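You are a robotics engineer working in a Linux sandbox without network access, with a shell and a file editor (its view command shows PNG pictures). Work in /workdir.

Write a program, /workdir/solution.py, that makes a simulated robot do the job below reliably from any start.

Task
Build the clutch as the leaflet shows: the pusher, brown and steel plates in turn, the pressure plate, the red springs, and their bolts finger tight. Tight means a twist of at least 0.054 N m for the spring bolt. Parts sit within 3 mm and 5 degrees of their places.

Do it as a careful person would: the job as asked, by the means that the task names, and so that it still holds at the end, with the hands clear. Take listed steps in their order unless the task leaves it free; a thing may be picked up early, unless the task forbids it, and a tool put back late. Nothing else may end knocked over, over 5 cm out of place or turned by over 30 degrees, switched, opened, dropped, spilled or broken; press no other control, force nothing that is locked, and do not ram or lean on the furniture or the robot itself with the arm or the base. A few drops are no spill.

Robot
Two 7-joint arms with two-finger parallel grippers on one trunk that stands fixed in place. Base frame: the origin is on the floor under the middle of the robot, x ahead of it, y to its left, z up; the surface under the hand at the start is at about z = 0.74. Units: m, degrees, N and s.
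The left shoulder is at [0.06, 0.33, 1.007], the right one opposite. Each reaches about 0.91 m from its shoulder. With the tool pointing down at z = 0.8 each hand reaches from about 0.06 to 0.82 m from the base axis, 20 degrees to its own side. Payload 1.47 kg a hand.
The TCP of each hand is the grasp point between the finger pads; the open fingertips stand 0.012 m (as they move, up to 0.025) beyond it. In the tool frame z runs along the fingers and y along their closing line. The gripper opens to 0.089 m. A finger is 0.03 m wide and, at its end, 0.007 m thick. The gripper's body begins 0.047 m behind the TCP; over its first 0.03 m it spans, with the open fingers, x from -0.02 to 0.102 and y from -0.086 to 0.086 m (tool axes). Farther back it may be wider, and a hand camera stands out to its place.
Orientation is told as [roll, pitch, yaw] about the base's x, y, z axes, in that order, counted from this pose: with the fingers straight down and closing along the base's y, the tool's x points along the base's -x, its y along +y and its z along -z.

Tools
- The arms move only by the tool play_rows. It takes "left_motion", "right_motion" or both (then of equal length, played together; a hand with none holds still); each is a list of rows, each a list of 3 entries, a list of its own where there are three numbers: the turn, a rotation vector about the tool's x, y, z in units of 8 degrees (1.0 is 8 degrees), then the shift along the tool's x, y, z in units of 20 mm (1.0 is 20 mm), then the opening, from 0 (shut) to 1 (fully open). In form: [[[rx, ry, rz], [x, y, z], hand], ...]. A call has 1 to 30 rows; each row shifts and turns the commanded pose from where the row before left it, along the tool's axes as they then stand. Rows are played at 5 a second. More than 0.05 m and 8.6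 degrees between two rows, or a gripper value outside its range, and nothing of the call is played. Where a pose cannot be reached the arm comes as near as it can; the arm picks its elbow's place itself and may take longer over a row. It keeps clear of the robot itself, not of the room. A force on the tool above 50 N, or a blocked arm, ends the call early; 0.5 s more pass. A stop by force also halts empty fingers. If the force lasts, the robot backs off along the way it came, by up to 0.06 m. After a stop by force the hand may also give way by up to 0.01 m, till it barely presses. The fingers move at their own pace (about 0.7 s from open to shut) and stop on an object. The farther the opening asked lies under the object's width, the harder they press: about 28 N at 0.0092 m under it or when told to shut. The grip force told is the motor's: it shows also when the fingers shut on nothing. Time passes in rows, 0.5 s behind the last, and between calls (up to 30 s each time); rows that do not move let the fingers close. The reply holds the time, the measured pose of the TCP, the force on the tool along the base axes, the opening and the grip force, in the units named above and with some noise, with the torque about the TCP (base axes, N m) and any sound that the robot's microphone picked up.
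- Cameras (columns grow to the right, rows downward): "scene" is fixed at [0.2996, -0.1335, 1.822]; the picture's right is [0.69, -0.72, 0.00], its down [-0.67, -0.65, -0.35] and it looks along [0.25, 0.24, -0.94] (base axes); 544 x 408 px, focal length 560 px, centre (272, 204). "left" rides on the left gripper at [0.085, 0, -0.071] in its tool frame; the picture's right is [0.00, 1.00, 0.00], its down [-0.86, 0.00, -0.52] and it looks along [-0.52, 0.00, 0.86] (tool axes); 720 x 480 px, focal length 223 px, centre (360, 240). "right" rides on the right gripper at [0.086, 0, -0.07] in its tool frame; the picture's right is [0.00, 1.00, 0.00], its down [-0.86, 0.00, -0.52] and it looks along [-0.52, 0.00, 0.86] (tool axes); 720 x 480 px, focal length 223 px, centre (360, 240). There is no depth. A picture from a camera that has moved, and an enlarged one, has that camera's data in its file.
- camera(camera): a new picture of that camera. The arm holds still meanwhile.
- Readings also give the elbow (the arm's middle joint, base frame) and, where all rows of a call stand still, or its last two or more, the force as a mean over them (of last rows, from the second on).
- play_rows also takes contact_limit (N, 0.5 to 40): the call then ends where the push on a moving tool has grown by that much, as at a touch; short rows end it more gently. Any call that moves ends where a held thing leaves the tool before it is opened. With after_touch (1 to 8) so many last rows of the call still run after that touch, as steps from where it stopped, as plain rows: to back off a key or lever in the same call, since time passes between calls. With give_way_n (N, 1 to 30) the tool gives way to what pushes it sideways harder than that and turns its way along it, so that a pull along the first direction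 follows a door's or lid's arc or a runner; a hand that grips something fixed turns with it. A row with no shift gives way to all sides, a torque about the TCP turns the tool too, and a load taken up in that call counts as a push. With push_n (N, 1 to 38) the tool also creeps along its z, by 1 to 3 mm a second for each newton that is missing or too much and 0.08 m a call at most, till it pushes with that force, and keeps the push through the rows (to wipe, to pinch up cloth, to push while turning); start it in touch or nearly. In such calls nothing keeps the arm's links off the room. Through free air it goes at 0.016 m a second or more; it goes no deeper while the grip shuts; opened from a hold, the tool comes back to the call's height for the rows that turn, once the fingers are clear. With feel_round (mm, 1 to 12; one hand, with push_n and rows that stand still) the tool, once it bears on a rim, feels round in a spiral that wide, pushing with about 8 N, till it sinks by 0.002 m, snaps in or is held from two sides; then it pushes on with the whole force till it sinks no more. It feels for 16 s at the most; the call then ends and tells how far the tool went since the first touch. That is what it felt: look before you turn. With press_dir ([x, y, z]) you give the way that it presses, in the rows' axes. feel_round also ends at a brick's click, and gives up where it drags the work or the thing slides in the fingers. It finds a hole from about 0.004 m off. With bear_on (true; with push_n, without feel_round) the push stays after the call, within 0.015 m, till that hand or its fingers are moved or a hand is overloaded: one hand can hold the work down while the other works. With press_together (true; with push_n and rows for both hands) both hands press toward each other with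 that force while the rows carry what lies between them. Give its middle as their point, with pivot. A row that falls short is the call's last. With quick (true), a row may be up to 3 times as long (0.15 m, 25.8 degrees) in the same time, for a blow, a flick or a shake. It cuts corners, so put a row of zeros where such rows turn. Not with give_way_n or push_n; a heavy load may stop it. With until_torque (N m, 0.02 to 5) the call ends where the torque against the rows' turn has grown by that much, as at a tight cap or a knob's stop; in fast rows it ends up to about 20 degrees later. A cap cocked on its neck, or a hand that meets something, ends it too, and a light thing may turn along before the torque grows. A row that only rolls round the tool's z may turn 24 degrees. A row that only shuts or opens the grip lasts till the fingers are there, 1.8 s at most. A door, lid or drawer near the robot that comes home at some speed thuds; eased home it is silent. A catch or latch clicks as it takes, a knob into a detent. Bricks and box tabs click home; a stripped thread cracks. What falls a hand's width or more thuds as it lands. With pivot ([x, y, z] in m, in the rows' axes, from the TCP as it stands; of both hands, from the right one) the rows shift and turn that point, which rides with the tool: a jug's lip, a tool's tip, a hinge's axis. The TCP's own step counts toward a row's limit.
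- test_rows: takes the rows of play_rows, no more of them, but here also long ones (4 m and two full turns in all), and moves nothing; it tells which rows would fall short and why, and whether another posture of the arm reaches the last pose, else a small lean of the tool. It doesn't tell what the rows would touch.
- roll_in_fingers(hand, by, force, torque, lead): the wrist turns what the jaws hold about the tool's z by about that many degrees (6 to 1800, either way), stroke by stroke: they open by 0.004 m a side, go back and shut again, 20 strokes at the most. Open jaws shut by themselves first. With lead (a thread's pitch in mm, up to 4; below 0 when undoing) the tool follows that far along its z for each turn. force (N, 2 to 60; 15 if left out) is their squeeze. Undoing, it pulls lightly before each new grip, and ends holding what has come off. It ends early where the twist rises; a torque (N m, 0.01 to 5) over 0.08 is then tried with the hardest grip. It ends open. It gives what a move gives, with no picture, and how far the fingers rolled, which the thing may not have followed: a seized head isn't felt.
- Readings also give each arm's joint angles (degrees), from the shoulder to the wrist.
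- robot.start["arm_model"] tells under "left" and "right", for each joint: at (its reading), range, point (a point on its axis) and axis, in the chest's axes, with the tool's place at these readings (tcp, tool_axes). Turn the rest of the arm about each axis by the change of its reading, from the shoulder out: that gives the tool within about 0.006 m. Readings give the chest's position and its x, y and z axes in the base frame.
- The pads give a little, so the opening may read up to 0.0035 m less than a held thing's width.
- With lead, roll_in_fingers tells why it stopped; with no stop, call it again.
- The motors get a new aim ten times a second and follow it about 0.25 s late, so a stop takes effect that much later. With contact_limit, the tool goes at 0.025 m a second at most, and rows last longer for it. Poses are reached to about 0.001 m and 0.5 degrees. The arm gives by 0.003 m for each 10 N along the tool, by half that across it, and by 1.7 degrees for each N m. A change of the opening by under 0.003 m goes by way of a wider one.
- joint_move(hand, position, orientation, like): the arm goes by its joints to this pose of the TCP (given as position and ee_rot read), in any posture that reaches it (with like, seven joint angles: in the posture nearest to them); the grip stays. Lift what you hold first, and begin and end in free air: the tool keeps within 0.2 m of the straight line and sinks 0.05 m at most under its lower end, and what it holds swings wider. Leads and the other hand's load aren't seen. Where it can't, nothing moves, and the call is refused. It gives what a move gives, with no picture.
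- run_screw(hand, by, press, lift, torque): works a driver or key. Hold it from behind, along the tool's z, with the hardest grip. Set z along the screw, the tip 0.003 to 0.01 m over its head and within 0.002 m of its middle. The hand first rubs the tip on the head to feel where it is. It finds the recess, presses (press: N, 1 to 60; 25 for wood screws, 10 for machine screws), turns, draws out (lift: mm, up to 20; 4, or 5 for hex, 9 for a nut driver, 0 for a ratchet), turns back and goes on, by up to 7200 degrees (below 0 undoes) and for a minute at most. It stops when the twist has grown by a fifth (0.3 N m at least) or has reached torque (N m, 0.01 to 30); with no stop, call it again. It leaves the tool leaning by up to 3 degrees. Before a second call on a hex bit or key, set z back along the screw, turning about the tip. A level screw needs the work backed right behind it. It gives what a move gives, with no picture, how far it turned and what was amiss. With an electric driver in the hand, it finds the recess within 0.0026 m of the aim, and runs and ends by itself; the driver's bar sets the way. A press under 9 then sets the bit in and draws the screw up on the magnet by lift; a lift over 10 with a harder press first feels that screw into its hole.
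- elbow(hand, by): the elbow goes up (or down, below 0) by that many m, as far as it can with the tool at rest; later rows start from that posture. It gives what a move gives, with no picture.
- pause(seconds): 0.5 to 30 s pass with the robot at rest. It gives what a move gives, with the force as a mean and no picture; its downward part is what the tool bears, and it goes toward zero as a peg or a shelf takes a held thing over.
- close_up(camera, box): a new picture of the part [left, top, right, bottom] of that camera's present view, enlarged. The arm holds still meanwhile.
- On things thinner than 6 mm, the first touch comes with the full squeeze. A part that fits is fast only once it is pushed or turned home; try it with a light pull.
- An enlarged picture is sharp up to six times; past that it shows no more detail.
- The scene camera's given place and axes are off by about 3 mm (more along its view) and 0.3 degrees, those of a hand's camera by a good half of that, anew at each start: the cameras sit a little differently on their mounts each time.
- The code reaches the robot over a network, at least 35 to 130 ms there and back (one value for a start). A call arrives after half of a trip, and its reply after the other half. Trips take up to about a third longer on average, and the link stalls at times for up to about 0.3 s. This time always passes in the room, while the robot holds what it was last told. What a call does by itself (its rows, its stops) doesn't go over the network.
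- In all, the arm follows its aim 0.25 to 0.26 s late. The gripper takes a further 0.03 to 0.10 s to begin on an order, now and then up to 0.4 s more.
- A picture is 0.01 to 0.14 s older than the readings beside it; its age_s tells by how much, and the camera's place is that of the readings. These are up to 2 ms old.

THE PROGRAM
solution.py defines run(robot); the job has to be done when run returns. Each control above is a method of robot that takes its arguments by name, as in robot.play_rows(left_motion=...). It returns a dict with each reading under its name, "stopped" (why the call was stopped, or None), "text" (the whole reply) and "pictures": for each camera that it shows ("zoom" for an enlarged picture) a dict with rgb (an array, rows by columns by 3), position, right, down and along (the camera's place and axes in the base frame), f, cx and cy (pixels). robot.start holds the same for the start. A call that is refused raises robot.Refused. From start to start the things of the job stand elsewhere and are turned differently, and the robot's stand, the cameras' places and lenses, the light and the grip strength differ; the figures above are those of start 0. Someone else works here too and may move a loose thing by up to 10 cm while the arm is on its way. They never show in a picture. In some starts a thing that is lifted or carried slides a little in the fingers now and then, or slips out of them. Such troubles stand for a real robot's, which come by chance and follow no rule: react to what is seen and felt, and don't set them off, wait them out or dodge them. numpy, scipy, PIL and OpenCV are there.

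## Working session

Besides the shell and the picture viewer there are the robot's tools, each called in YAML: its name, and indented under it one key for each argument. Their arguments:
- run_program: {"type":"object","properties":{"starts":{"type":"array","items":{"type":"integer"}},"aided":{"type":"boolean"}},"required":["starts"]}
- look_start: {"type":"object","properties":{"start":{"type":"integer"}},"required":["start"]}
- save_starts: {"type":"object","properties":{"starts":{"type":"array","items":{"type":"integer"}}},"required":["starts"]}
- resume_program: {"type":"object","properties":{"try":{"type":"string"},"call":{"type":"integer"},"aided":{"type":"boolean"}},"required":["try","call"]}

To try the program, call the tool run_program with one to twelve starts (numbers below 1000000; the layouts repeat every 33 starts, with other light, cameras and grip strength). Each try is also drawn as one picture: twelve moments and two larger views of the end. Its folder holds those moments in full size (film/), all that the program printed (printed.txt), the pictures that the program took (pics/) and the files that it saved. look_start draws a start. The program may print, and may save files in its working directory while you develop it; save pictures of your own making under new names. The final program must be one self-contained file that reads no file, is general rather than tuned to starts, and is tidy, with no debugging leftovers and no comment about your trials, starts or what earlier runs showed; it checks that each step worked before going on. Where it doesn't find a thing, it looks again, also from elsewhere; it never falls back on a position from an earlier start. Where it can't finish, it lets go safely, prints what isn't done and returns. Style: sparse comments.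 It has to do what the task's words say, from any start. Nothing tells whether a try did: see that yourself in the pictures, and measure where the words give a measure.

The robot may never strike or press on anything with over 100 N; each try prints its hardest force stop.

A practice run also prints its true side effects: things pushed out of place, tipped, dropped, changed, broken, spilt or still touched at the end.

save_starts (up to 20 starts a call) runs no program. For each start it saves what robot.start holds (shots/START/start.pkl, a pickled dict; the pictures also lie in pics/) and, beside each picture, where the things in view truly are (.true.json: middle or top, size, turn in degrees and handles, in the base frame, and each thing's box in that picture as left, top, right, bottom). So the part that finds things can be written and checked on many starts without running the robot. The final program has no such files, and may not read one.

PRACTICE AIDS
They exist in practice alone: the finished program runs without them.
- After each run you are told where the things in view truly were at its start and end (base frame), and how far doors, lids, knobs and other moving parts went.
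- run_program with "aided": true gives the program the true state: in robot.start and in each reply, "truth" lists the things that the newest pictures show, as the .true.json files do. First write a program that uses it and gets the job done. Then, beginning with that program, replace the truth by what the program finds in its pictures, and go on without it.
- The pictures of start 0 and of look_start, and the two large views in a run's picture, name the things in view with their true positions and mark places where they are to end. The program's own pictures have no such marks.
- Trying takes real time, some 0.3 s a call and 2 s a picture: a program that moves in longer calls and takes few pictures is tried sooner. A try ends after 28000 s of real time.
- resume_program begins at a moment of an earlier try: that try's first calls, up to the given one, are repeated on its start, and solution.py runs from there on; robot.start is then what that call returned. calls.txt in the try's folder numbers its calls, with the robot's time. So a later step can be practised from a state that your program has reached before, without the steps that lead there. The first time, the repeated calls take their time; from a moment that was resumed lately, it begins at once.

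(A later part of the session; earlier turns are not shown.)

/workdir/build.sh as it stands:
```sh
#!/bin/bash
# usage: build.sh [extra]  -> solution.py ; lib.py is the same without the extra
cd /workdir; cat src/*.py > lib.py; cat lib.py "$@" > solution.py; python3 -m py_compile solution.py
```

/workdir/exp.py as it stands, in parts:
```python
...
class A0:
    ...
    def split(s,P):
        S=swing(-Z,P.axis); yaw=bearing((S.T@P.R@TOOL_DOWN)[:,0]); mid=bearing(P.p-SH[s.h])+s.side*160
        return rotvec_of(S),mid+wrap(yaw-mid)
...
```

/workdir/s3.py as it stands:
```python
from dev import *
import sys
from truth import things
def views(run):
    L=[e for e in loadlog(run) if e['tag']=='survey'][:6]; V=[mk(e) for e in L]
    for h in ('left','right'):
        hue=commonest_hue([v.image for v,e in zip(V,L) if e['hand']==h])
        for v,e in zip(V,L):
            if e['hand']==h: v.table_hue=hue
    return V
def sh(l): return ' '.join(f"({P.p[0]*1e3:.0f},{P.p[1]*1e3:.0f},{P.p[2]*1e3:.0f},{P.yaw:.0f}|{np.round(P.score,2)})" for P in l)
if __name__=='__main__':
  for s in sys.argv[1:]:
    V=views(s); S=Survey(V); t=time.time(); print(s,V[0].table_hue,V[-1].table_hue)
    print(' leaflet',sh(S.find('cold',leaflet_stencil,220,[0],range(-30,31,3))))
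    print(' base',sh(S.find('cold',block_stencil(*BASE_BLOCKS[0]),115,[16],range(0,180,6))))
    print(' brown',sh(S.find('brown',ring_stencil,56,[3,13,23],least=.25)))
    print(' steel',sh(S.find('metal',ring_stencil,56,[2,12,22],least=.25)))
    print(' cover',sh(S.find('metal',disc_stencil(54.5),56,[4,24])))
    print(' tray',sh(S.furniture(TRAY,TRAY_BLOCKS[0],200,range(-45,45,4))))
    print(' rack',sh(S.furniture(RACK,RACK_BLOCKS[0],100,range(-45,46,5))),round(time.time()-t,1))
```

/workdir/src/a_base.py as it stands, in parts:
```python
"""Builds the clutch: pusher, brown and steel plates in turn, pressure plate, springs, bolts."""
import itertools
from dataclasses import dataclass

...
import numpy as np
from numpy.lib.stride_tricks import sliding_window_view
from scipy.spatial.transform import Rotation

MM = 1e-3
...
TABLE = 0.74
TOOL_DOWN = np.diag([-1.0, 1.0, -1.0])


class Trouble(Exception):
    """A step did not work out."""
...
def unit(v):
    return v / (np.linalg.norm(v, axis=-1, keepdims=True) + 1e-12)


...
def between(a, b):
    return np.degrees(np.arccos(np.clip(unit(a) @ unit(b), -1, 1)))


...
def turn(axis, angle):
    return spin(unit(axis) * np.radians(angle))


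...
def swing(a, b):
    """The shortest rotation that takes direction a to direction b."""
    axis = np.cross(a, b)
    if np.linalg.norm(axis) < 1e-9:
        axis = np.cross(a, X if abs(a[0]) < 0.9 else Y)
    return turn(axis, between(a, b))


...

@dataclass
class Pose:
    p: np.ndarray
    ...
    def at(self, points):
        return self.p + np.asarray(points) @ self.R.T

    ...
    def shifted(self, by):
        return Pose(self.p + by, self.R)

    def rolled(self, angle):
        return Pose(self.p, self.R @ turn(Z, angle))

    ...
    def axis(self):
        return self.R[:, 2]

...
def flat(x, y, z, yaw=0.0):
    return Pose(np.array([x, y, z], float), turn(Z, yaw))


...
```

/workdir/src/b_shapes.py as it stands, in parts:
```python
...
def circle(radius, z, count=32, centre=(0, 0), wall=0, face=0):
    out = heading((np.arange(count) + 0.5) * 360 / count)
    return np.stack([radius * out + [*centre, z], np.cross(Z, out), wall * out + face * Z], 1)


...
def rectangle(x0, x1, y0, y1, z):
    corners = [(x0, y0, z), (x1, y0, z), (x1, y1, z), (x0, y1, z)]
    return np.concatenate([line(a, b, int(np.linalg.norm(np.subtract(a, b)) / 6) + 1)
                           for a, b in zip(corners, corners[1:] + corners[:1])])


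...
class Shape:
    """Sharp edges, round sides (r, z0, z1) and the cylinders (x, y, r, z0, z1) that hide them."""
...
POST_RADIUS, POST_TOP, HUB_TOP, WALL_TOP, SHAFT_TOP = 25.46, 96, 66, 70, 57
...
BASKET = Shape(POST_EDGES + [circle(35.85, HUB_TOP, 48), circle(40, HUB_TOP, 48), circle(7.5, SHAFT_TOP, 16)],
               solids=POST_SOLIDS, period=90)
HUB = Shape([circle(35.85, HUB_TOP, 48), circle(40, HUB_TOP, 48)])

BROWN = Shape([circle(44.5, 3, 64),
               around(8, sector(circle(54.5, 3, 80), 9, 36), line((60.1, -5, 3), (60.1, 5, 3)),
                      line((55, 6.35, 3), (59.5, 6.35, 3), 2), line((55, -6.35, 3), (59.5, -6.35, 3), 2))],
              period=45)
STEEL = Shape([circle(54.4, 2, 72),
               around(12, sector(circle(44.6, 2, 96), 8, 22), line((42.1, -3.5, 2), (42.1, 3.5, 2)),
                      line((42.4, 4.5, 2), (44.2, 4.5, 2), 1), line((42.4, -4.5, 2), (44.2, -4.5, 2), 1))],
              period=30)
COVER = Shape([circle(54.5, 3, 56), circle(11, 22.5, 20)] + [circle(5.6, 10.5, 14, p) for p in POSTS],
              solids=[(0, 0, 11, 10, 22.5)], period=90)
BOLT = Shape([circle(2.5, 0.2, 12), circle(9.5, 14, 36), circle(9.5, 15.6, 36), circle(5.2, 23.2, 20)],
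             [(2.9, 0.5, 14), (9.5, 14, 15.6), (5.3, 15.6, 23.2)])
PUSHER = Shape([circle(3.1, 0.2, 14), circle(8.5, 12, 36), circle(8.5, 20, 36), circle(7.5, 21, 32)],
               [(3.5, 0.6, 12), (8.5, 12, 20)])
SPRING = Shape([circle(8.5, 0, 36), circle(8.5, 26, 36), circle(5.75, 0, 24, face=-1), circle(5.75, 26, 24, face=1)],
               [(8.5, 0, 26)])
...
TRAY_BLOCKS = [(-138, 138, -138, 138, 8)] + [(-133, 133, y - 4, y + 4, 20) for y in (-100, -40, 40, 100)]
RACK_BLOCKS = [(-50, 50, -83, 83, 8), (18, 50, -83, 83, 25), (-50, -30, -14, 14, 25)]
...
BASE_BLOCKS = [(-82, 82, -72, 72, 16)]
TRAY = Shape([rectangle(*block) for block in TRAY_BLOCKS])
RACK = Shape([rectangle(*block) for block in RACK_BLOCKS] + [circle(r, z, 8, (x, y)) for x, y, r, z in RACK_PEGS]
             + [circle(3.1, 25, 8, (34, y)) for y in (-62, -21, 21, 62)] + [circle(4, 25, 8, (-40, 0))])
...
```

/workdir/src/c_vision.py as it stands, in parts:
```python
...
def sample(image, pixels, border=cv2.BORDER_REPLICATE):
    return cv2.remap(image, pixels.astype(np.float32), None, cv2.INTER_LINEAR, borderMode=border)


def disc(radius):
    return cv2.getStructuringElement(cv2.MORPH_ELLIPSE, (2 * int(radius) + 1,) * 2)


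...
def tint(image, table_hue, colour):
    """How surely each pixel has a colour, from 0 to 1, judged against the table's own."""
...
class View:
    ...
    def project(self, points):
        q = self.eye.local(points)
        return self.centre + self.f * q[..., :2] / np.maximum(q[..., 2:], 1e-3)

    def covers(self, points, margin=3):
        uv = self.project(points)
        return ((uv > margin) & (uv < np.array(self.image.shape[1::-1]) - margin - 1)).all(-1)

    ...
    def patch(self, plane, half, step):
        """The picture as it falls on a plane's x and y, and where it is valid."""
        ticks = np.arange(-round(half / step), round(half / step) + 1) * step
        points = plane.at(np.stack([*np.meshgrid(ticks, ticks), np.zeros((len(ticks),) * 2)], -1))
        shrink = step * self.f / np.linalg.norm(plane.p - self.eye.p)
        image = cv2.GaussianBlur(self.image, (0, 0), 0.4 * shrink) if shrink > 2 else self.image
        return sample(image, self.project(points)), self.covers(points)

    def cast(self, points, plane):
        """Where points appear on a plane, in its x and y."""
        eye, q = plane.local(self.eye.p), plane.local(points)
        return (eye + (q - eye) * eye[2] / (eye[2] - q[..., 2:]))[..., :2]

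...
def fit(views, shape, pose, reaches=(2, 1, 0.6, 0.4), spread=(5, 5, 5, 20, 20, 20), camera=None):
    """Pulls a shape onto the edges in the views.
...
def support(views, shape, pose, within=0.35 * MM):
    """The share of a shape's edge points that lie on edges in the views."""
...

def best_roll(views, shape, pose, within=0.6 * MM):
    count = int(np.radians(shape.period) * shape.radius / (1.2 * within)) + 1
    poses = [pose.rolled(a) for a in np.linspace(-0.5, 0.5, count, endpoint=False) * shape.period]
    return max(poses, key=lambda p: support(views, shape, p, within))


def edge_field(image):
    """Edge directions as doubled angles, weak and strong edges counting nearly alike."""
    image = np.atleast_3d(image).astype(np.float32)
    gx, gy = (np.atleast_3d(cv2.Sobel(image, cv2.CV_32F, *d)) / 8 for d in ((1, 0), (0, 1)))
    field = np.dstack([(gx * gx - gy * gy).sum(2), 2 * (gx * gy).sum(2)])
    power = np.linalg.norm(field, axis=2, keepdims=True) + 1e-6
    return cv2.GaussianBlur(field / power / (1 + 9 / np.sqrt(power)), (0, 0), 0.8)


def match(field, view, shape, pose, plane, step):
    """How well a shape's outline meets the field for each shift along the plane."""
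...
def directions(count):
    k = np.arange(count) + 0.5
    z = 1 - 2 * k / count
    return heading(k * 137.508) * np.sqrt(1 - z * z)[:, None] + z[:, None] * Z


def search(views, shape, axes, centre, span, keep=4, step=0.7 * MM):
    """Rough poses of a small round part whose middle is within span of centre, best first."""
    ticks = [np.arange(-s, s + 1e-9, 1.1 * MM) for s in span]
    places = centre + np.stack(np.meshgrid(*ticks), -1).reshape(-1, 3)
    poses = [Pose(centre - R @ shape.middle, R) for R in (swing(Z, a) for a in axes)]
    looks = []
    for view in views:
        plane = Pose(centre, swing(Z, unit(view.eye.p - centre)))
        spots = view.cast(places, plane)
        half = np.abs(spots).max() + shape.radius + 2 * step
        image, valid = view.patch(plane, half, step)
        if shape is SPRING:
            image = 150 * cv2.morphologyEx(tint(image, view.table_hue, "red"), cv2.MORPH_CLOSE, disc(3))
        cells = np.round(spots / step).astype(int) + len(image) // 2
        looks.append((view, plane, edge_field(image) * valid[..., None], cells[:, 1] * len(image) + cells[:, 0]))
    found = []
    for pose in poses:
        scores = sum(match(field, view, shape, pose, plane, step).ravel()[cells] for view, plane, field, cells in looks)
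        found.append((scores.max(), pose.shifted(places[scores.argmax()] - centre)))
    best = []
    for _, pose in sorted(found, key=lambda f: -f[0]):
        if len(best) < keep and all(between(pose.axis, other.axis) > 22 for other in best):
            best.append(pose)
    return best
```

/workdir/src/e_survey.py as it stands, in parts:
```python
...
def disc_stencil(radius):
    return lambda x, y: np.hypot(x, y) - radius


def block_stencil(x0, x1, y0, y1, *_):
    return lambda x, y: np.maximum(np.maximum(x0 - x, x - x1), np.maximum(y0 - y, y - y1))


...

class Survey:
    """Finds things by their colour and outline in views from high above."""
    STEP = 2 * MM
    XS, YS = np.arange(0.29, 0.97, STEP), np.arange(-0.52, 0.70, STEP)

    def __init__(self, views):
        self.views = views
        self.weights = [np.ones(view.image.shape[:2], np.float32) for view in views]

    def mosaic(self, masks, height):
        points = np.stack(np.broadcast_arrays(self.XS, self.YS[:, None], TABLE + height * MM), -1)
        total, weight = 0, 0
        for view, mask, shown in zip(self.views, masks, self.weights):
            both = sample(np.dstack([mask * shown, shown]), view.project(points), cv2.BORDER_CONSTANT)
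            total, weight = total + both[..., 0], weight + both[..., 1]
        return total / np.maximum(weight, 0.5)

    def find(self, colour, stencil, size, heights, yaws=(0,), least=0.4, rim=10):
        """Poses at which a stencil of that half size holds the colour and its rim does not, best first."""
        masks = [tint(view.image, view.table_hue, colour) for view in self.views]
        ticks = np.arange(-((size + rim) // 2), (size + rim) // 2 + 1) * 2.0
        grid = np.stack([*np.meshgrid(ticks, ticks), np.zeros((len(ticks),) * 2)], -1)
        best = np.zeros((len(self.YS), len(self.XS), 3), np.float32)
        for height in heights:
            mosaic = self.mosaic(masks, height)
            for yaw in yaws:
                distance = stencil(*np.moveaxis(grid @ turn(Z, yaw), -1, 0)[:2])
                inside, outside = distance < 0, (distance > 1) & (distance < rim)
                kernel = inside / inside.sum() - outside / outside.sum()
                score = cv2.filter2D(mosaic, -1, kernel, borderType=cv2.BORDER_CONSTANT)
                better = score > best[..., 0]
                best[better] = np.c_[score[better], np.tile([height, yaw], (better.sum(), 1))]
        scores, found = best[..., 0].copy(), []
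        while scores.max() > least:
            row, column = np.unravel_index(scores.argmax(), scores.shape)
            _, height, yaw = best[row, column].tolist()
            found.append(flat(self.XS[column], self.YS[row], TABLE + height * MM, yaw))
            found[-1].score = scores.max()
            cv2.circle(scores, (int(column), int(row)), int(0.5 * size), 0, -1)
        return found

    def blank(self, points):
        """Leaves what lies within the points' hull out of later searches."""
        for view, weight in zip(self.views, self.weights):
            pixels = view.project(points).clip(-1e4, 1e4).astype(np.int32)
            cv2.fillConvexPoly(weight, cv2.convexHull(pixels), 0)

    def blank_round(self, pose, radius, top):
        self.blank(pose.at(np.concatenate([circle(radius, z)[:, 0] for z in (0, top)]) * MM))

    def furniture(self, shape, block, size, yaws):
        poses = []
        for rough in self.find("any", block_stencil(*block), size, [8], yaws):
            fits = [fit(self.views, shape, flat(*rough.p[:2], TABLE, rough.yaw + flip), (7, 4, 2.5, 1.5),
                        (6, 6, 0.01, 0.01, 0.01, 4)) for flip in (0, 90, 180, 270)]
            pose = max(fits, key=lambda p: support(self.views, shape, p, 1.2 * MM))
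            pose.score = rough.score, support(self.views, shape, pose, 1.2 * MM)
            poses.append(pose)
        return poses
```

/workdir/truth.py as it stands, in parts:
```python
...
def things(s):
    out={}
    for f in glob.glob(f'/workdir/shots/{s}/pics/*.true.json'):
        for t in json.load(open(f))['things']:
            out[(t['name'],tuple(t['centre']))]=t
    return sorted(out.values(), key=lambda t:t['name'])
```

View /workdir/v/b.png

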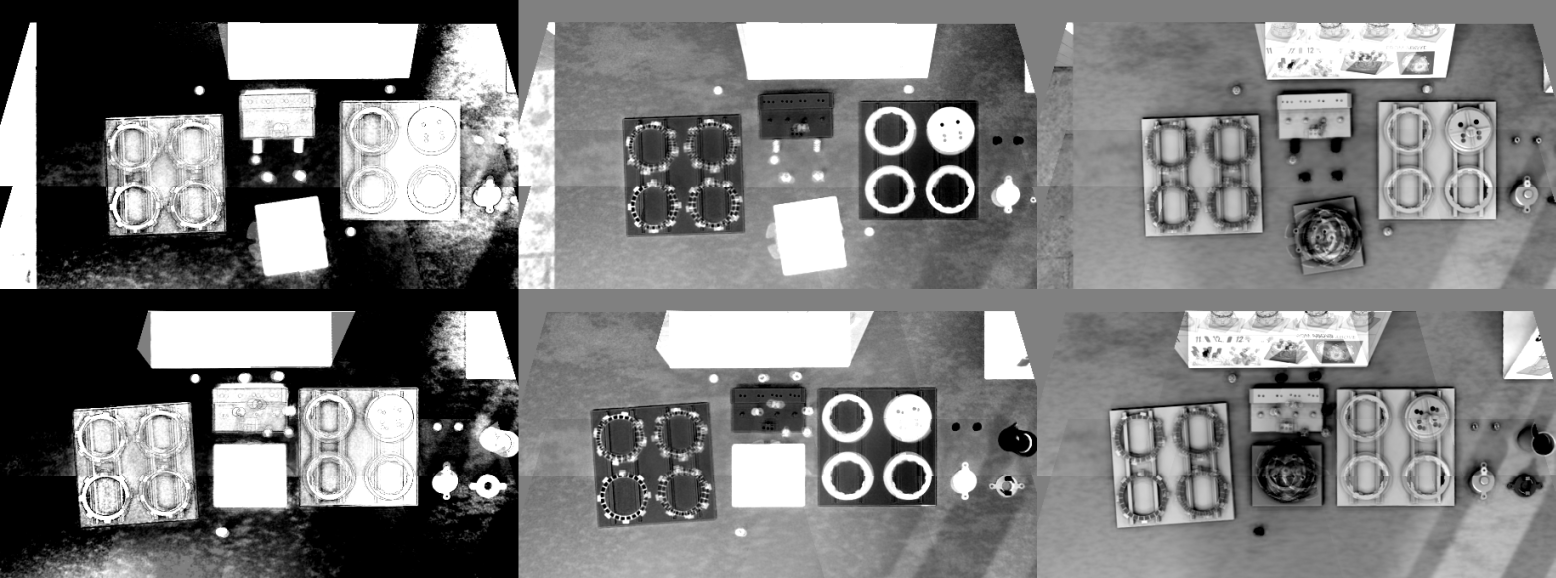

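```bash
cd /workdir && python3 - <<'E'
s=open('src/a_base.py').read()
s=s.replace("import itertools\n","").replace("from numpy.lib.stride_tricks import sliding_window_view\n","")
s=s.replace("TOOL_DOWN = np.diag([-1.0, 1.0, -1.0])\n","TOOL_DOWN = np.diag([-1.0, 1.0, -1.0])\nFULLY_OPEN = 0.089\nTIP = 25.2 * MM\n")
s=s.replace('''    def rolled(self, angle):''','''    def backed(self, by):
        return self.shifted(-by * self.axis)

    def flipped(self, about):
        return Pose(self.at(2 * about), self.R @ turn(X, 180))

    def rolled(self, angle):''')
s=s.replace("@dataclass\nclass Pose","@dataclass(eq=False)\nclass Pose")
open('src/a_base.py','w').write(s)

s=open('src/c_vision.py').read()
i=s.index('def best_roll'); j=s.index('def edge_field'); s=s[:i]+s[j:]
i=s.index('def search(')
s=s[:i]+'''def search(views, shape, turns, centre, span, step=0.7 * MM, keep=1):
    """Rough poses of a shape whose middle is within span (mm) of centre, best first."""
    counts = np.round(np.array(span) * MM / (1.6 * step))
    places = centre + 1.6 * step * np.stack(np.meshgrid(*[np.arange(-n, n + 1) for n in counts]), -1).reshape(-1, 3)
    looks = []
    for view in views:
        plane = Pose(centre, swing(Z, unit(view.eye.p - centre)))
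        spots = view.cast(places, plane)
        image, valid = view.patch(plane, np.abs(spots).max() + 1.1 * shape.radius + 2 * step, step)
        if shape is SPRING:
            image = 150 * cv2.morphologyEx(tint(image, view.table_hue, "red"), cv2.MORPH_CLOSE, disc(3))
        cells = np.round(spots / step).astype(int) + len(image) // 2
        looks.append((view, plane, edge_field(image) * valid[..., None], cells[:, 1] * len(image) + cells[:, 0]))
    found = []
    for R in turns:
        pose = Pose(centre - R @ shape.middle, R)
        scores = sum(match(field, view, shape, pose, plane, step).ravel()[cells] for view, plane, field, cells in looks)
        found.append((scores.max(), pose.shifted(places[scores.argmax()] - centre)))
    best = []
    for _, pose in sorted(found, key=lambda f: -f[0]):
        if len(best) < keep and all(between(pose.axis, other.axis) > 22 for other in best):
            best.append(pose)
    return best


def recognise(views, shapes, centre, span):
    """The small part that best explains the views: its shape, pose and support."""
    found = []
    for shape in shapes:
        turns = [swing(Z, axis) for axis in directions(260) if shape is not SPRING or axis[2] > 0]
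        guesses = [(pose, 20, 0) for pose in search(views, shape, turns, centre, span, keep=3)]
        guesses += [(search(views, shape, [R], centre, span)[0], 0.01, 0.04) for R in (np.eye(3), turn(X, 180))]
        for pose, tilt, bonus in guesses:
            pose = fit(views, shape, pose, (2, 1.2, 0.8, 0.5, 0.3), (5, 5, 5, tilt, tilt, 1))
            found.append((shape, pose, support(views, shape, pose) + bonus))
    return max(found, key=lambda f: f[2])
'''
open('src/c_vision.py','w').write(s)

s=open('src/b_shapes.py').read()
s=s.replace('HUB = Shape([circle(35.85, HUB_TOP, 48), circle(40, HUB_TOP, 48)])\n','')
open('src/b_shapes.py','w').write(s)

s=open('src/e_survey.py').read()
s=s[:s.index('class Survey')]+'''class Survey:
    """Where things are, from their colour and outline in views from high above."""
    XS, YS = np.arange(0.29, 0.97, 2 * MM), np.arange(-0.52, 0.70, 2 * MM)

    def __init__(self, views):
        self.views = views
        self.weights = [np.ones(view.image.shape[:2], np.float32) for view in views]
        self.leaflets = self.find("cold", leaflet_stencil, 220, [0], range(-30, 31, 3), 0.6)
        for pose in self.leaflets:
            self.blank(pose.at(np.array([(x, y, 1.75 * x) for x in (-4, 150) for y in (-220, 220)]) * MM))
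        self.basket = self.fixture(BASKET, "cold", BASE_BLOCKS[0], [0], 0.3)[:1]
        for pose in self.basket:
            self.blank(pose.at(np.r_[rectangle(-85, 85, -75, 75, 14)[:, 0], circle(63, 72)[:, 0], [Z * 110]] * MM))
        self.trays = self.fixture(TRAY, "any", TRAY_BLOCKS[0], [0, 90], 0.4, 2)
        self.rack = self.fixture(RACK, "any", RACK_BLOCKS[0], [0, 180], 0.4, apart=self.trays)[:1]
        self.loose = []
        for shape, colour, stencil in ((COVER, "metal", disc_stencil(54.5)), (BROWN, "brown", ring_stencil),
                                       (STEEL, "metal", ring_stencil)):
            for pose in self.find(colour, stencil, 56, [3, 13, 23], least=0.7 if shape is COVER else 0.3):
                self.loose.append(Loose([shape], pose))
                self.blank(pose.at(np.r_[circle(63, -3)[:, 0], circle(63, 3)[:, 0]] * MM))
        for shapes, colour in (([SPRING], "red"), ([BOLT, PUSHER], "metal")):
            poses = self.find(colour, disc_stencil(8), 16, [9, 13, 21, 28, 36], least=0.4, rim=8)
            self.loose += [Loose(shapes, pose) for pose in poses]
        self.views = self.weights = None

    def mosaic(self, masks, height):
        points = np.stack(np.broadcast_arrays(self.XS, self.YS[:, None], TABLE + height * MM), -1).astype(np.float32)
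        both = sum(sample(np.dstack([mask * weight, weight]), view.project(points), cv2.BORDER_CONSTANT)
                   for view, mask, weight in zip(self.views, masks, self.weights))
        return both[..., 0] / np.maximum(both[..., 1], 0.5)

    def find(self, colour, stencil, size, heights, yaws=(0,), least=0.4, rim=10):
        """Poses at which a stencil of that radius holds the colour and its rim does not, best first."""
        masks = [tint(view.image, view.table_hue, colour) for view in self.views]
        ticks = np.arange(-((size + rim) // 2), (size + rim) // 2 + 1) * 2.0
        grid = np.stack(np.broadcast_arrays(ticks, ticks[:, None], 0), -1)
        scores, best_height, best_yaw = np.zeros((3, len(self.YS), len(self.XS)), np.float32)
        for height in heights:
            mosaic = self.mosaic(masks, height)
            for yaw in yaws:
                distance = stencil(*np.moveaxis(grid @ turn(Z, yaw), -1, 0)[:2])
                inside, outside = distance < 0, (distance > 1) & (distance < rim)
                kernel = np.float32(inside / inside.sum() - outside / outside.sum())
                score = cv2.filter2D(mosaic, -1, kernel, borderType=cv2.BORDER_CONSTANT)
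                better = score > scores
                scores[better], best_height[better], best_yaw[better] = score[better], height, yaw
        found = []
        while scores.max() > least:
            i, j = np.unravel_index(scores.argmax(), scores.shape)
            found.append(flat(self.XS[j], self.YS[i], TABLE + best_height[i, j] * MM, best_yaw[i, j]))
            found[-1].score = scores.max()
            cv2.circle(scores, (int(j), int(i)), size // 2, 0, -1)
        return found

    def blank(self, points):
        """Leaves what lies within the points' hull out of later searches."""
        for view, weight in zip(self.views, self.weights):
            cv2.fillConvexPoly(weight, cv2.convexHull(view.project(points).clip(-1e4, 1e4).astype(np.int32)), 0)

    def fixture(self, shape, colour, block, flips, least, count=1, apart=()):
        """Finds things that stand on an oblong foot."""
        size = int(np.hypot(block[1], block[3])) + 2
        roughs = self.find(colour, block_stencil(*block), size, [block[4]], range(0, 180 if block[1] != block[3] else 90, 5), 0.3)
        found = []
        for rough in [p for p in roughs if all(np.linalg.norm(p.p - q.p) > 0.16 for q in apart)][:count + 2]:
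            views = [view for view in self.views if view.covers(rough.p, -50)]
            if len(found) < count and views:
                turns = [turn(Z, rough.yaw + flip + off) for flip in flips for off in (-4, -2, 0, 2, 4)]
                pose = search(views, shape, turns, np.r_[rough.p[:2], TABLE] + shape.middle, (18, 18, 0), 1.2 * MM)[0]
                pose = fit(views, shape, pose, (3, 2, 1.3), (5, 5, 0.01, 0.01, 0.01, 3))
                pose.score = rough.score, support(views, shape, pose, 1.2 * MM)
                if support(views, shape, pose, 1.2 * MM) > least:
                    found.append(pose)
        return found
'''
s=s.replace("class Survey:",'''@dataclass(eq=False)
class Loose:
    """A part on the table: the shapes it may have, and a pose at about its middle."""
    shapes: list
    pose: Pose


class Survey:''')
open('src/e_survey.py','w').write(s)
s=open('s3.py').read()
s=s[:s.index("    V=views(s); S")]+'''    V=views(s); t=time.time(); S=Survey(V); print(s,round(time.time()-t,1))
    print(' fix',sh(S.leaflets),sh(S.basket),'T',sh(S.trays),'R',sh(S.rack))
    T=things(int(s.split('start')[1])%33)
    for shape,name in ((COVER,'pressure'),(BROWN,'friction'),(STEEL,'steel'),(SPRING,'clutch spring'),(BOLT,'x')):
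        P=[l.pose for l in S.loose if shape in l.shapes]; C=[np.array(t['centre']) for t in T if t['name'].startswith(name) or (name=='x' and t['name'] in('spring bolt','clutch pusher'))]
        out=[]
        for p in P:
            d=min(C,key=lambda c:np.linalg.norm(c-p.p))-p.p
            out.append(f"{np.hypot(*d[:2])*1e3:.0f}/{d[2]*1e3:.0f}|{p.score:.2f}" if np.linalg.norm(d)<.02 else f"?({p.p[0]*1e3:.0f},{p.p[1]*1e3:.0f},{p.p[2]*1e3:.0f})|{p.score:.2f}")
        if shape in (SPRING,BOLT) or len(P)!=len(C) or any('?' in o for o in out): print('  ',name,len(P),*out)
'''
s=s.replace("{np.round(P.score,2)}","{np.round(np.array(P.score,float),2)}")
open('s3.py','w').write(s)
E
./build.sh; python3 s3.py 025_start{6,15,16,24,29,8,7,12} 010_start{0,14,21,31}
```

```text
025_start6 19.5
 fix (784,-52,740,0|0.94) (415,13,740,8|[0.77 0.69]) T (555,310,740,2|[0.65 0.7 ]) (591,-243,740,0|[0.53 0.6 ]) R (696,47,740,2|[0.51 0.6 ])
   clutch spring 6 2/4|0.72 1/4|0.72 6/-1|0.68 5/-1|0.67 10/-1|0.58 11/-1|0.54
   x 77 3/-10|0.94 ?(756,230,753)|0.93 ?(424,-126,753)|0.90 4/-1|0.87 1/-4|0.86 ?(900,610,768)|0.74 ?(756,-490,768)|0.73 ?(544,-444,768)|0.71 ?(758,-506,749)|0.67 ?(474,-438,776)|0.65 ?(476,-454,749)|0.65 ?(778,-500,749)|0.62 ?(770,-482,776)|0.62 ?(824,158,753)|0.61 ?(908,624,749)|0.61 ?(910,108,749)|0.61 ?(354,692,749)|0.60 ?(896,126,776)|0.60 ?(320,620,749)|0.58 ?(296,692,776)|0.58 ?(296,620,749)|0.58 ?(538,692,749)|0.58 ?(908,158,753)|0.56 ?(328,604,776)|0.56 ?(378,692,749)|0.55 ?(436,632,776)|0.54 ?(434,650,749)|0.54 ?(522,618,753)|0.52 ?(786,-486,768)|0.52 ?(894,168,776)|0.52 ?(360,650,776)|0.52 ?(732,622,749)|0.52 ?(754,622,749)|0.51 ?(354,666,753)|0.51 ?(728,606,776)|0.51 ?(506,648,776)|0.50 ?(752,606,776)|0.50 ?(358,620,749)|0.50 ?(510,668,749)|0.50 ?(684,606,776)|0.50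 ?(818,648,749)|0.50 ?(812,630,776)|0.50 ?(790,606,776)|0.49 ?(794,656,749)|0.49 ?(682,622,749)|0.49 ?(816,614,761)|0.49 ?(796,622,749)|0.48 ?(320,692,768)|0.48 ?(306,604,776)|0.48 ?(338,690,749)|0.47 ?(362,604,776)|0.47 ?(788,638,776)|0.47 ?(296,640,761)|0.47 ?(798,-498,749)|0.47 ?(708,622,749)|0.46 ?(710,606,776)|0.44 ?(476,678,749)|0.44 ?(572,622,749)|0.43 ?(884,606,776)|0.43 ?(548,678,776)|0.43 ?(520,-434,749)|0.43 ?(716,676,753)|0.43 ?(418,606,776)|0.43 ?(382,676,776)|0.43 ?(656,692,753)|0.43 ?(474,658,776)|0.42 ?(296,672,761)|0.42 ?(520,-470,749)|0.42 ?(416,622,749)|0.42 ?(652,610,768)|0.41 ?(778,652,761)|0.41 ?(714,660,776)|0.41 ?(586,606,776)|0.41 ?(508,-456,776)|0.41 ?(638,622,749)|0.40 ?(600,634,776)|0.40 ?(696,664,776)|0.40
025_start15 16.8
 fix (784,132,740,0|0.91) (531,110,740,90|[0.74 0.59]) T (597,-145,740,-0|[0.7  0.56]) (554,382,740,4|[0.66 0.62]) R 
   clutch spring 4 0/-8|0.87 3/-8|0.85 3/-8|0.79 3/-0|0.76
   x 32 1/-3|0.96 2/-1|0.92 2/-4|0.86 ?(630,70,753)|0.83 ?(632,20,753)|0.83 ?(550,-346,768)|0.70 ?(852,-76,753)|0.63 ?(480,-350,753)|0.61 ?(760,-486,776)|0.60 ?(902,-62,761)|0.60 ?(764,-502,753)|0.59 ?(838,-84,776)|0.57 ?(896,-392,776)|0.56 ?(760,-392,776)|0.56 ?(550,694,776)|0.56 ?(910,-404,749)|0.56 ?(898,-78,768)|0.54 ?(602,694,776)|0.53 ?(900,-450,768)|0.51 ?(868,-72,749)|0.51 ?(780,-492,761)|0.51 ?(582,694,776)|0.50 ?(304,694,776)|0.49 ?(326,694,776)|0.48 ?(816,-486,753)|0.46 ?(812,-470,776)|0.45 ?(524,-370,749)|0.45 ?(764,-408,749)|0.44 ?(522,-330,753)|0.44 ?(908,-464,749)|0.43 ?(566,696,776)|0.42 ?(354,694,776)|0.40
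025_start16 20.8
 fix (788,44,740,0|0.89) (488,11,740,93|[0.74 0.64]) T (623,-257,740,-3|[0.67 0.7 ]) (576,298,740,2|[0.66 0.48]) R (683,8,740,-0|[0.53 0.41])
   clutch spring 4 3/-15|0.82 2/-7|0.78 2/8|0.76 2/-8|0.73
   x 54 2/3|0.94 ?(628,-20,753)|0.92 2/-10|0.91 1/-1|0.90 ?(690,-78,753)|0.89 ?(894,608,776)|0.77 ?(904,622,753)|0.76 ?(756,-492,768)|0.73 ?(546,-446,768)|0.73 ?(476,-450,761)|0.72 ?(758,-508,749)|0.69 ?(522,618,761)|0.63 ?(772,-484,776)|0.62 ?(680,618,761)|0.62 ?(776,-500,753)|0.62 ?(860,254,753)|0.62 ?(728,622,753)|0.61 ?(904,242,753)|0.60 ?(816,642,761)|0.60 ?(382,692,749)|0.59 ?(538,692,753)|0.58 ?(898,258,768)|0.57 ?(818,622,753)|0.55 ?(844,260,776)|0.54 ?(790,-492,761)|0.53 ?(876,250,749)|0.50 ?(726,606,776)|0.49 ?(386,676,776)|0.49 ?(358,658,768)|0.48 ?(642,692,761)|0.47 ?(878,610,776)|0.46 ?(714,682,749)|0.46 ?(546,676,776)|0.46 ?(654,614,768)|0.46 ?(572,622,753)|0.45 ?(506,664,753)|0.45 ?(354,692,753)|0.45 ?(520,-436,749)|0.44 ?(518,-476,749)|0.44 ?(888,624,753)|0.43 ?(794,618,761)|0.43 ?(436,654,749)|0.43 ?(538,-460,749)|0.43 ?(494,614,768)|0.43 ?(812,606,776)|0.43 ?(502,648,776)|0.43 ?(624,692,768)|0.42 ?(714,662,776)|0.42 ?(446,670,768)|0.42 ?(354,674,749)|0.42 ?(782,662,749)|0.41 ?(584,692,753)|0.40 ?(510,-460,776)|0.40 ?(438,636,776)|0.40
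025_start24 11.1
 fix (782,60,740,0|0.95) (529,59,740,90|[0.79 0.71]) T (594,-196,740,0|[0.79 0.68]) (513,357,740,10|[0.65 0.78]) R (682,59,740,0|[0.53 0.51])
   clutch spring 4 3/-8|0.83 2/-15|0.83 1/-7|0.81 1/-8|0.74
   x 51 ?(716,-2,768)|0.99 1/-10|0.98 1/-9|0.90 2/-1|0.88 ?(626,122,753)|0.86 ?(902,264,761)|0.77 ?(478,-404,753)|0.71 ?(546,-396,768)|0.70 ?(506,660,761)|0.70 ?(762,668,749)|0.64 ?(886,266,761)|0.64 ?(756,650,776)|0.62 ?(296,692,753)|0.61 ?(760,-504,749)|0.60 ?(540,692,761)|0.57 ?(906,-454,749)|0.57 ?(894,-440,776)|0.57 ?(756,-486,776)|0.57 ?(870,270,776)|0.57 ?(296,662,761)|0.57 ?(760,-454,749)|0.55 ?(758,-438,776)|0.53 ?(436,660,761)|0.52 ?(600,650,776)|0.52 ?(380,692,753)|0.51 ?(594,668,749)|0.51 ?(908,-148,749)|0.51 ?(492,652,776)|0.51 ?(744,662,761)|0.50 ?(360,692,776)|0.49 ?(772,654,768)|0.47 ?(676,692,749)|0.46 ?(548,650,776)|0.46 ?(694,688,749)|0.46 ?(446,684,753)|0.45 ?(476,650,776)|0.45 ?(668,660,761)|0.45 ?(694,668,776)|0.44 ?(478,668,749)|0.44 ?(522,-424,749)|0.43 ?(494,672,749)|0.43 ?(636,668,749)|0.43 ?(712,650,776)|0.42 ?(640,650,776)|0.42 ?(382,666,753)|0.42 ?(892,-152,776)|0.42 ?(710,666,753)|0.41 ?(386,650,776)|0.41 ?(606,692,749)|0.41 ?(342,692,768)|0.41 ?(854,272,776)|0.40
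025_start29 10.3
 fix (834,126,740,0|0.88) (583,120,740,88|[0.72 0.59]) T (621,-151,740,175|[0.7  0.68]) (519,396,740,167|[0.49 0.62]) R (730,109,740,0|[0.55 0.45])
   clutch spring 4 3/-8|0.82 4/-8|0.75 2/12|0.71 2/-8|0.68
   x 23 3/-4|0.98 2/-10|0.95 3/-1|0.91 ?(806,58,753)|0.89 ?(736,142,753)|0.85 ?(596,-346,768)|0.72 ?(908,-80,749)|0.67 ?(568,694,776)|0.63 ?(894,-88,776)|0.61 ?(808,-492,753)|0.60 ?(524,-342,776)|0.60 ?(322,694,776)|0.59 ?(802,-476,776)|0.58 ?(344,694,776)|0.58 ?(802,-392,776)|0.56 ?(608,694,776)|0.56 ?(894,-392,776)|0.56 ?(906,-404,749)|0.56 ?(590,694,776)|0.52 ?(904,-464,753)|0.51 ?(894,-450,776)|0.51 ?(810,-406,749)|0.49 ?(824,-476,768)|0.44
025_start8 9.9
 fix (786,22,740,0|0.95) (527,8,740,90|[0.77 0.8 ]) T (571,-259,740,4|[0.74 0.7 ]) (562,298,740,2|[0.64 0.72]) R 
   clutch spring 4 2/-7|0.89 2/-8|0.82 3/-8|0.78 3/-8|0.75
   x 60 2/-10|0.97 ?(756,-56,753)|0.95 2/-1|0.95 1/-1|0.93 ?(750,90,753)|0.85 ?(544,-446,768)|0.70 ?(754,-490,776)|0.67 ?(298,618,749)|0.66 ?(476,-458,749)|0.64 ?(474,-442,776)|0.63 ?(322,618,749)|0.63 ?(778,-490,768)|0.63 ?(756,-506,753)|0.63 ?(330,602,776)|0.62 ?(898,608,768)|0.61 ?(902,216,768)|0.60 ?(848,234,768)|0.60 ?(296,692,749)|0.60 ?(790,-502,749)|0.59 ?(862,226,749)|0.57 ?(536,692,749)|0.56 ?(908,622,749)|0.55 ?(898,236,776)|0.54 ?(356,692,749)|0.53 ?(308,602,776)|0.53 ?(360,618,749)|0.53 ?(792,-482,776)|0.51 ?(364,602,776)|0.50 ?(816,646,753)|0.50 ?(790,648,761)|0.49 ?(774,-506,749)|0.49 ?(380,692,753)|0.48 ?(510,658,761)|0.48 ?(914,228,749)|0.48 ?(752,612,761)|0.48 ?(810,630,776)|0.47 ?(296,640,753)|0.47 ?(812,602,776)|0.46 ?(796,618,749)|0.46 ?(522,612,761)|0.45 ?(730,616,753)|0.45 ?(832,238,776)|0.45 ?(654,692,753)|0.45 ?(684,602,776)|0.44 ?(706,618,749)|0.43 ?(390,604,776)|0.43 ?(682,618,749)|0.43 ?(320,692,761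)|0.43 ?(806,-500,749)|0.42 ?(386,620,749)|0.42 ?(790,602,776)|0.42 ?(574,616,753)|0.42 ?(536,-460,749)|0.42 ?(518,-476,749)|0.41 ?(588,604,776)|0.41 ?(638,616,753)|0.41 ?(650,602,776)|0.41 ?(546,612,761)|0.41 ?(704,602,776)|0.40 ?(438,634,768)|0.40
025_start7 10.8
 fix (782,108,740,0|0.92) (535,99,740,91|[0.67 0.53]) T (553,-148,740,-0|[0.81 0.43]) (548,371,740,-0|[0.79 0.43]) R (682,114,740,0|[0.53 0.45])
   clutch spring 5 1/4|0.86 1/-8|0.84 2/-8|0.82 6/3|0.76 10/3|0.49
   x 33 1/-2|0.97 2/-1|0.95 ?(764,350,749)|0.92 ?(546,-348,761)|0.71 ?(476,-352,749)|0.66 ?(550,694,776)|0.65 ?(860,-104,776)|0.63 4/1|0.62 ?(300,694,776)|0.60 ?(906,-88,749)|0.60 ?(756,-502,761)|0.59 ?(770,28,749)|0.57 ?(590,694,776)|0.57 ?(894,-102,776)|0.56 ?(874,-96,749)|0.56 ?(900,-398,761)|0.56 ?(756,-394,768)|0.55 ?(332,694,776)|0.54 ?(844,-106,776)|0.53 ?(572,694,776)|0.53 ?(894,-450,776)|0.52 ?(904,-464,753)|0.51 ?(356,694,776)|0.47 ?(616,-496,749)|0.45 ?(316,696,776)|0.43 ?(520,-370,749)|0.43 ?(754,-486,776)|0.42 ?(908,318,749)|0.42 ?(622,-478,776)|0.42 ?(810,-486,761)|0.42 ?(778,-484,776)|0.41 ?(784,-500,753)|0.41 ?(492,-324,776)|0.40
025_start12 10.6
 fix (782,60,740,0|0.92) (489,68,740,84|[0.69 0.63]) T (568,-205,740,5|[0.73 0.55]) (524,324,740,2|[0.7  0.54]) R 
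   clutch spring 4 1/4|0.80 0/-8|0.70 4/-1|0.70 2/12|0.69
   x 53 2/-4|0.92 ?(716,-2,761)|0.91 1/-2|0.87 ?(656,88,761)|0.86 2/-1|0.84 ?(544,-398,761)|0.71 ?(900,266,776)|0.68 ?(508,660,761)|0.67 ?(476,-404,749)|0.65 ?(878,266,753)|0.64 ?(774,666,753)|0.62 ?(768,650,776)|0.61 ?(296,692,753)|0.60 ?(756,-494,768)|0.60 ?(538,692,749)|0.58 ?(494,650,776)|0.57 ?(296,666,753)|0.57 ?(892,-436,776)|0.56 ?(862,270,761)|0.55 ?(758,-452,749)|0.55 ?(904,-452,749)|0.54 ?(494,668,753)|0.54 ?(758,668,753)|0.54 ?(914,258,749)|0.53 ?(752,652,776)|0.52 ?(756,-436,776)|0.52 ?(478,652,776)|0.52 ?(758,-510,749)|0.50 ?(438,656,768)|0.50 ?(550,650,776)|0.50 ?(600,656,768)|0.49 ?(382,692,749)|0.49 ?(298,650,776)|0.48 ?(904,-150,753)|0.48 ?(478,670,749)|0.46 ?(696,690,749)|0.46 ?(668,666,753)|0.45 ?(362,690,776)|0.45 ?(670,650,776)|0.45 ?(676,692,753)|0.45 ?(540,668,753)|0.45 ?(696,670,776)|0.44 ?(384,666,753)|0.44 ?(518,-422,749)|0.43 ?(388,650,776)|0.42 ?(636,666,753)|0.42 ?(640,650,776)|0.42 ?(604,692,749)|0.42 ?(592,670,749)|0.42 ?(474,-388,776)|0.41 ?(502,-370,761)|0.41 ?(712,656,768)|0.41 ?(444,686,749)|0.40
010_start0 7.2
 fix (786,92,740,3|0.81) (462,123,740,90|[0.69 0.54]) T (581,-153,740,2|[0.51 0.75]) (509,416,740,21|[0.39 0.67]) R (697,124,740,6|[0.47 0.49])
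   clutch spring 5 ?(760,-32,776)|0.90 8/-0|0.62 7/-0|0.57 4/-8|0.56 ?(752,-4,768)|0.46
   x 16 6/-16|0.98 4/-10|0.98 ?(638,168,749)|0.81 ?(588,136,753)|0.80 ?(480,-340,776)|0.67 ?(548,-348,761)|0.61 ?(762,-458,749)|0.60 ?(760,-440,776)|0.57 ?(850,-392,768)|0.56 ?(762,-400,753)|0.54 ?(616,-500,749)|0.51 ?(854,-416,753)|0.49 ?(622,-480,776)|0.48 ?(484,-454,749)|0.44 ?(476,-356,749)|0.42 6/5|0.41
010_start14 7.3
 fix (784,62,740,0|0.98) (530,63,740,91|[0.76 0.61]) T (594,318,740,-0|[0.85 0.81]) (619,-190,740,3|[0.77 0.7 ]) R 
   clutch spring 5 ?(768,308,776)|0.85 5/-8|0.77 3/-15|0.75 ?(608,94,776)|0.72 10/4|0.69
   x 21 ?(762,352,776)|1.00 ?(432,198,776)|0.95 ?(642,-14,761)|0.91 ?(754,34,753)|0.90 3/-1|0.83 ?(760,-438,768)|0.77 ?(490,652,776)|0.68 ?(482,666,761)|0.65 ?(478,-388,776)|0.64 ?(474,680,749)|0.63 ?(508,648,776)|0.62 ?(546,-394,761)|0.62 ?(498,668,753)|0.62 ?(776,-444,753)|0.61 ?(758,-454,749)|0.59 ?(774,-428,776)|0.54 ?(518,-502,749)|0.53 ?(484,-500,749)|0.51 ?(528,-486,768)|0.48 ?(474,-404,749)|0.48 ?(500,-480,776)|0.46
010_start21 7.8
 fix (786,-52,740,0|0.93) (521,-68,740,-1|[0.73 0.62]) T (570,-304,740,177|[0.8  0.69]) (593,215,740,0|[0.74 0.58]) R (680,-54,740,1|[0.58 0.69])
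   clutch spring 4 2/-7|0.77 1/4|0.75 1/4|0.64 0/-8|0.64
   x 45 6/-11|0.99 ?(754,-328,776)|0.98 ?(762,254,776)|0.98 1/-9|0.98 ?(752,34,753)|0.93 ?(850,156,749)|0.83 ?(550,-488,776)|0.67 ?(298,572,749)|0.66 ?(540,-506,753)|0.65 ?(296,654,761)|0.64 ?(486,654,768)|0.59 ?(474,672,749)|0.58 ?(732,566,749)|0.58 ?(756,-344,749)|0.57 ?(836,164,776)|0.57 ?(476,-512,749)|0.57 ?(314,552,776)|0.57 ?(732,548,776)|0.54 ?(430,594,768)|0.52 ?(622,556,768)|0.50 ?(426,610,749)|0.50 ?(432,566,753)|0.50 ?(296,606,749)|0.49 ?(296,636,761)|0.48 ?(438,550,776)|0.48 ?(574,550,776)|0.48 ?(296,588,761)|0.47 ?(692,550,776)|0.46 ?(690,568,749)|0.46 ?(564,568,749)|0.46 ?(404,618,749)|0.45 ?(316,654,749)|0.44 ?(324,638,768)|0.44 ?(492,-488,776)|0.44 ?(410,596,776)|0.44 ?(662,550,776)|0.44 ?(492,-514,761)|0.43 ?(544,624,776)|0.43 ?(614,570,749)|0.43 ?(520,-514,761)|0.43 ?(656,568,749)|0.43 ?(296,550,776)|0.43 ?(534,644,753)|0.43 ?(488,552,776)|0.43 ?(404,568,749)|0.42
010_start31 6.5
 fix (780,60,740,0|0.9) (530,59,740,90|[0.72 0.54]) T (594,313,740,0|[0.77 0.76]) (587,-205,740,0|[0.64 0.6 ]) R (680,70,740,-5|[0.53 0.44])
   clutch spring 4 ?(782,-184,776)|0.81 2/-15|0.78 6/-0|0.76 4/-7|0.67
   x 25 ?(750,-118,768)|0.97 ?(432,162,776)|0.89 4/-2|0.85 2/-1|0.82 ?(474,-390,776)|0.70 ?(756,-438,776)|0.68 ?(510,642,776)|0.65 ?(502,656,761)|0.64 ?(542,-398,761)|0.63 ?(756,-456,753)|0.62 ?(774,-438,768)|0.62 ?(490,644,776)|0.61 ?(476,672,753)|0.58 8/-9|0.55 ?(770,24,753)|0.53 ?(788,-448,749)|0.52 ?(470,-406,749)|0.51 ?(492,670,749)|0.48 ?(480,-506,749)|0.45 ?(756,78,776)|0.44 ?(514,-504,749)|0.44 ?(296,664,749)|0.42 ?(492,-492,768)|0.41 ?(772,-454,749)|0.41 ?(788,-430,776)|0.41
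```

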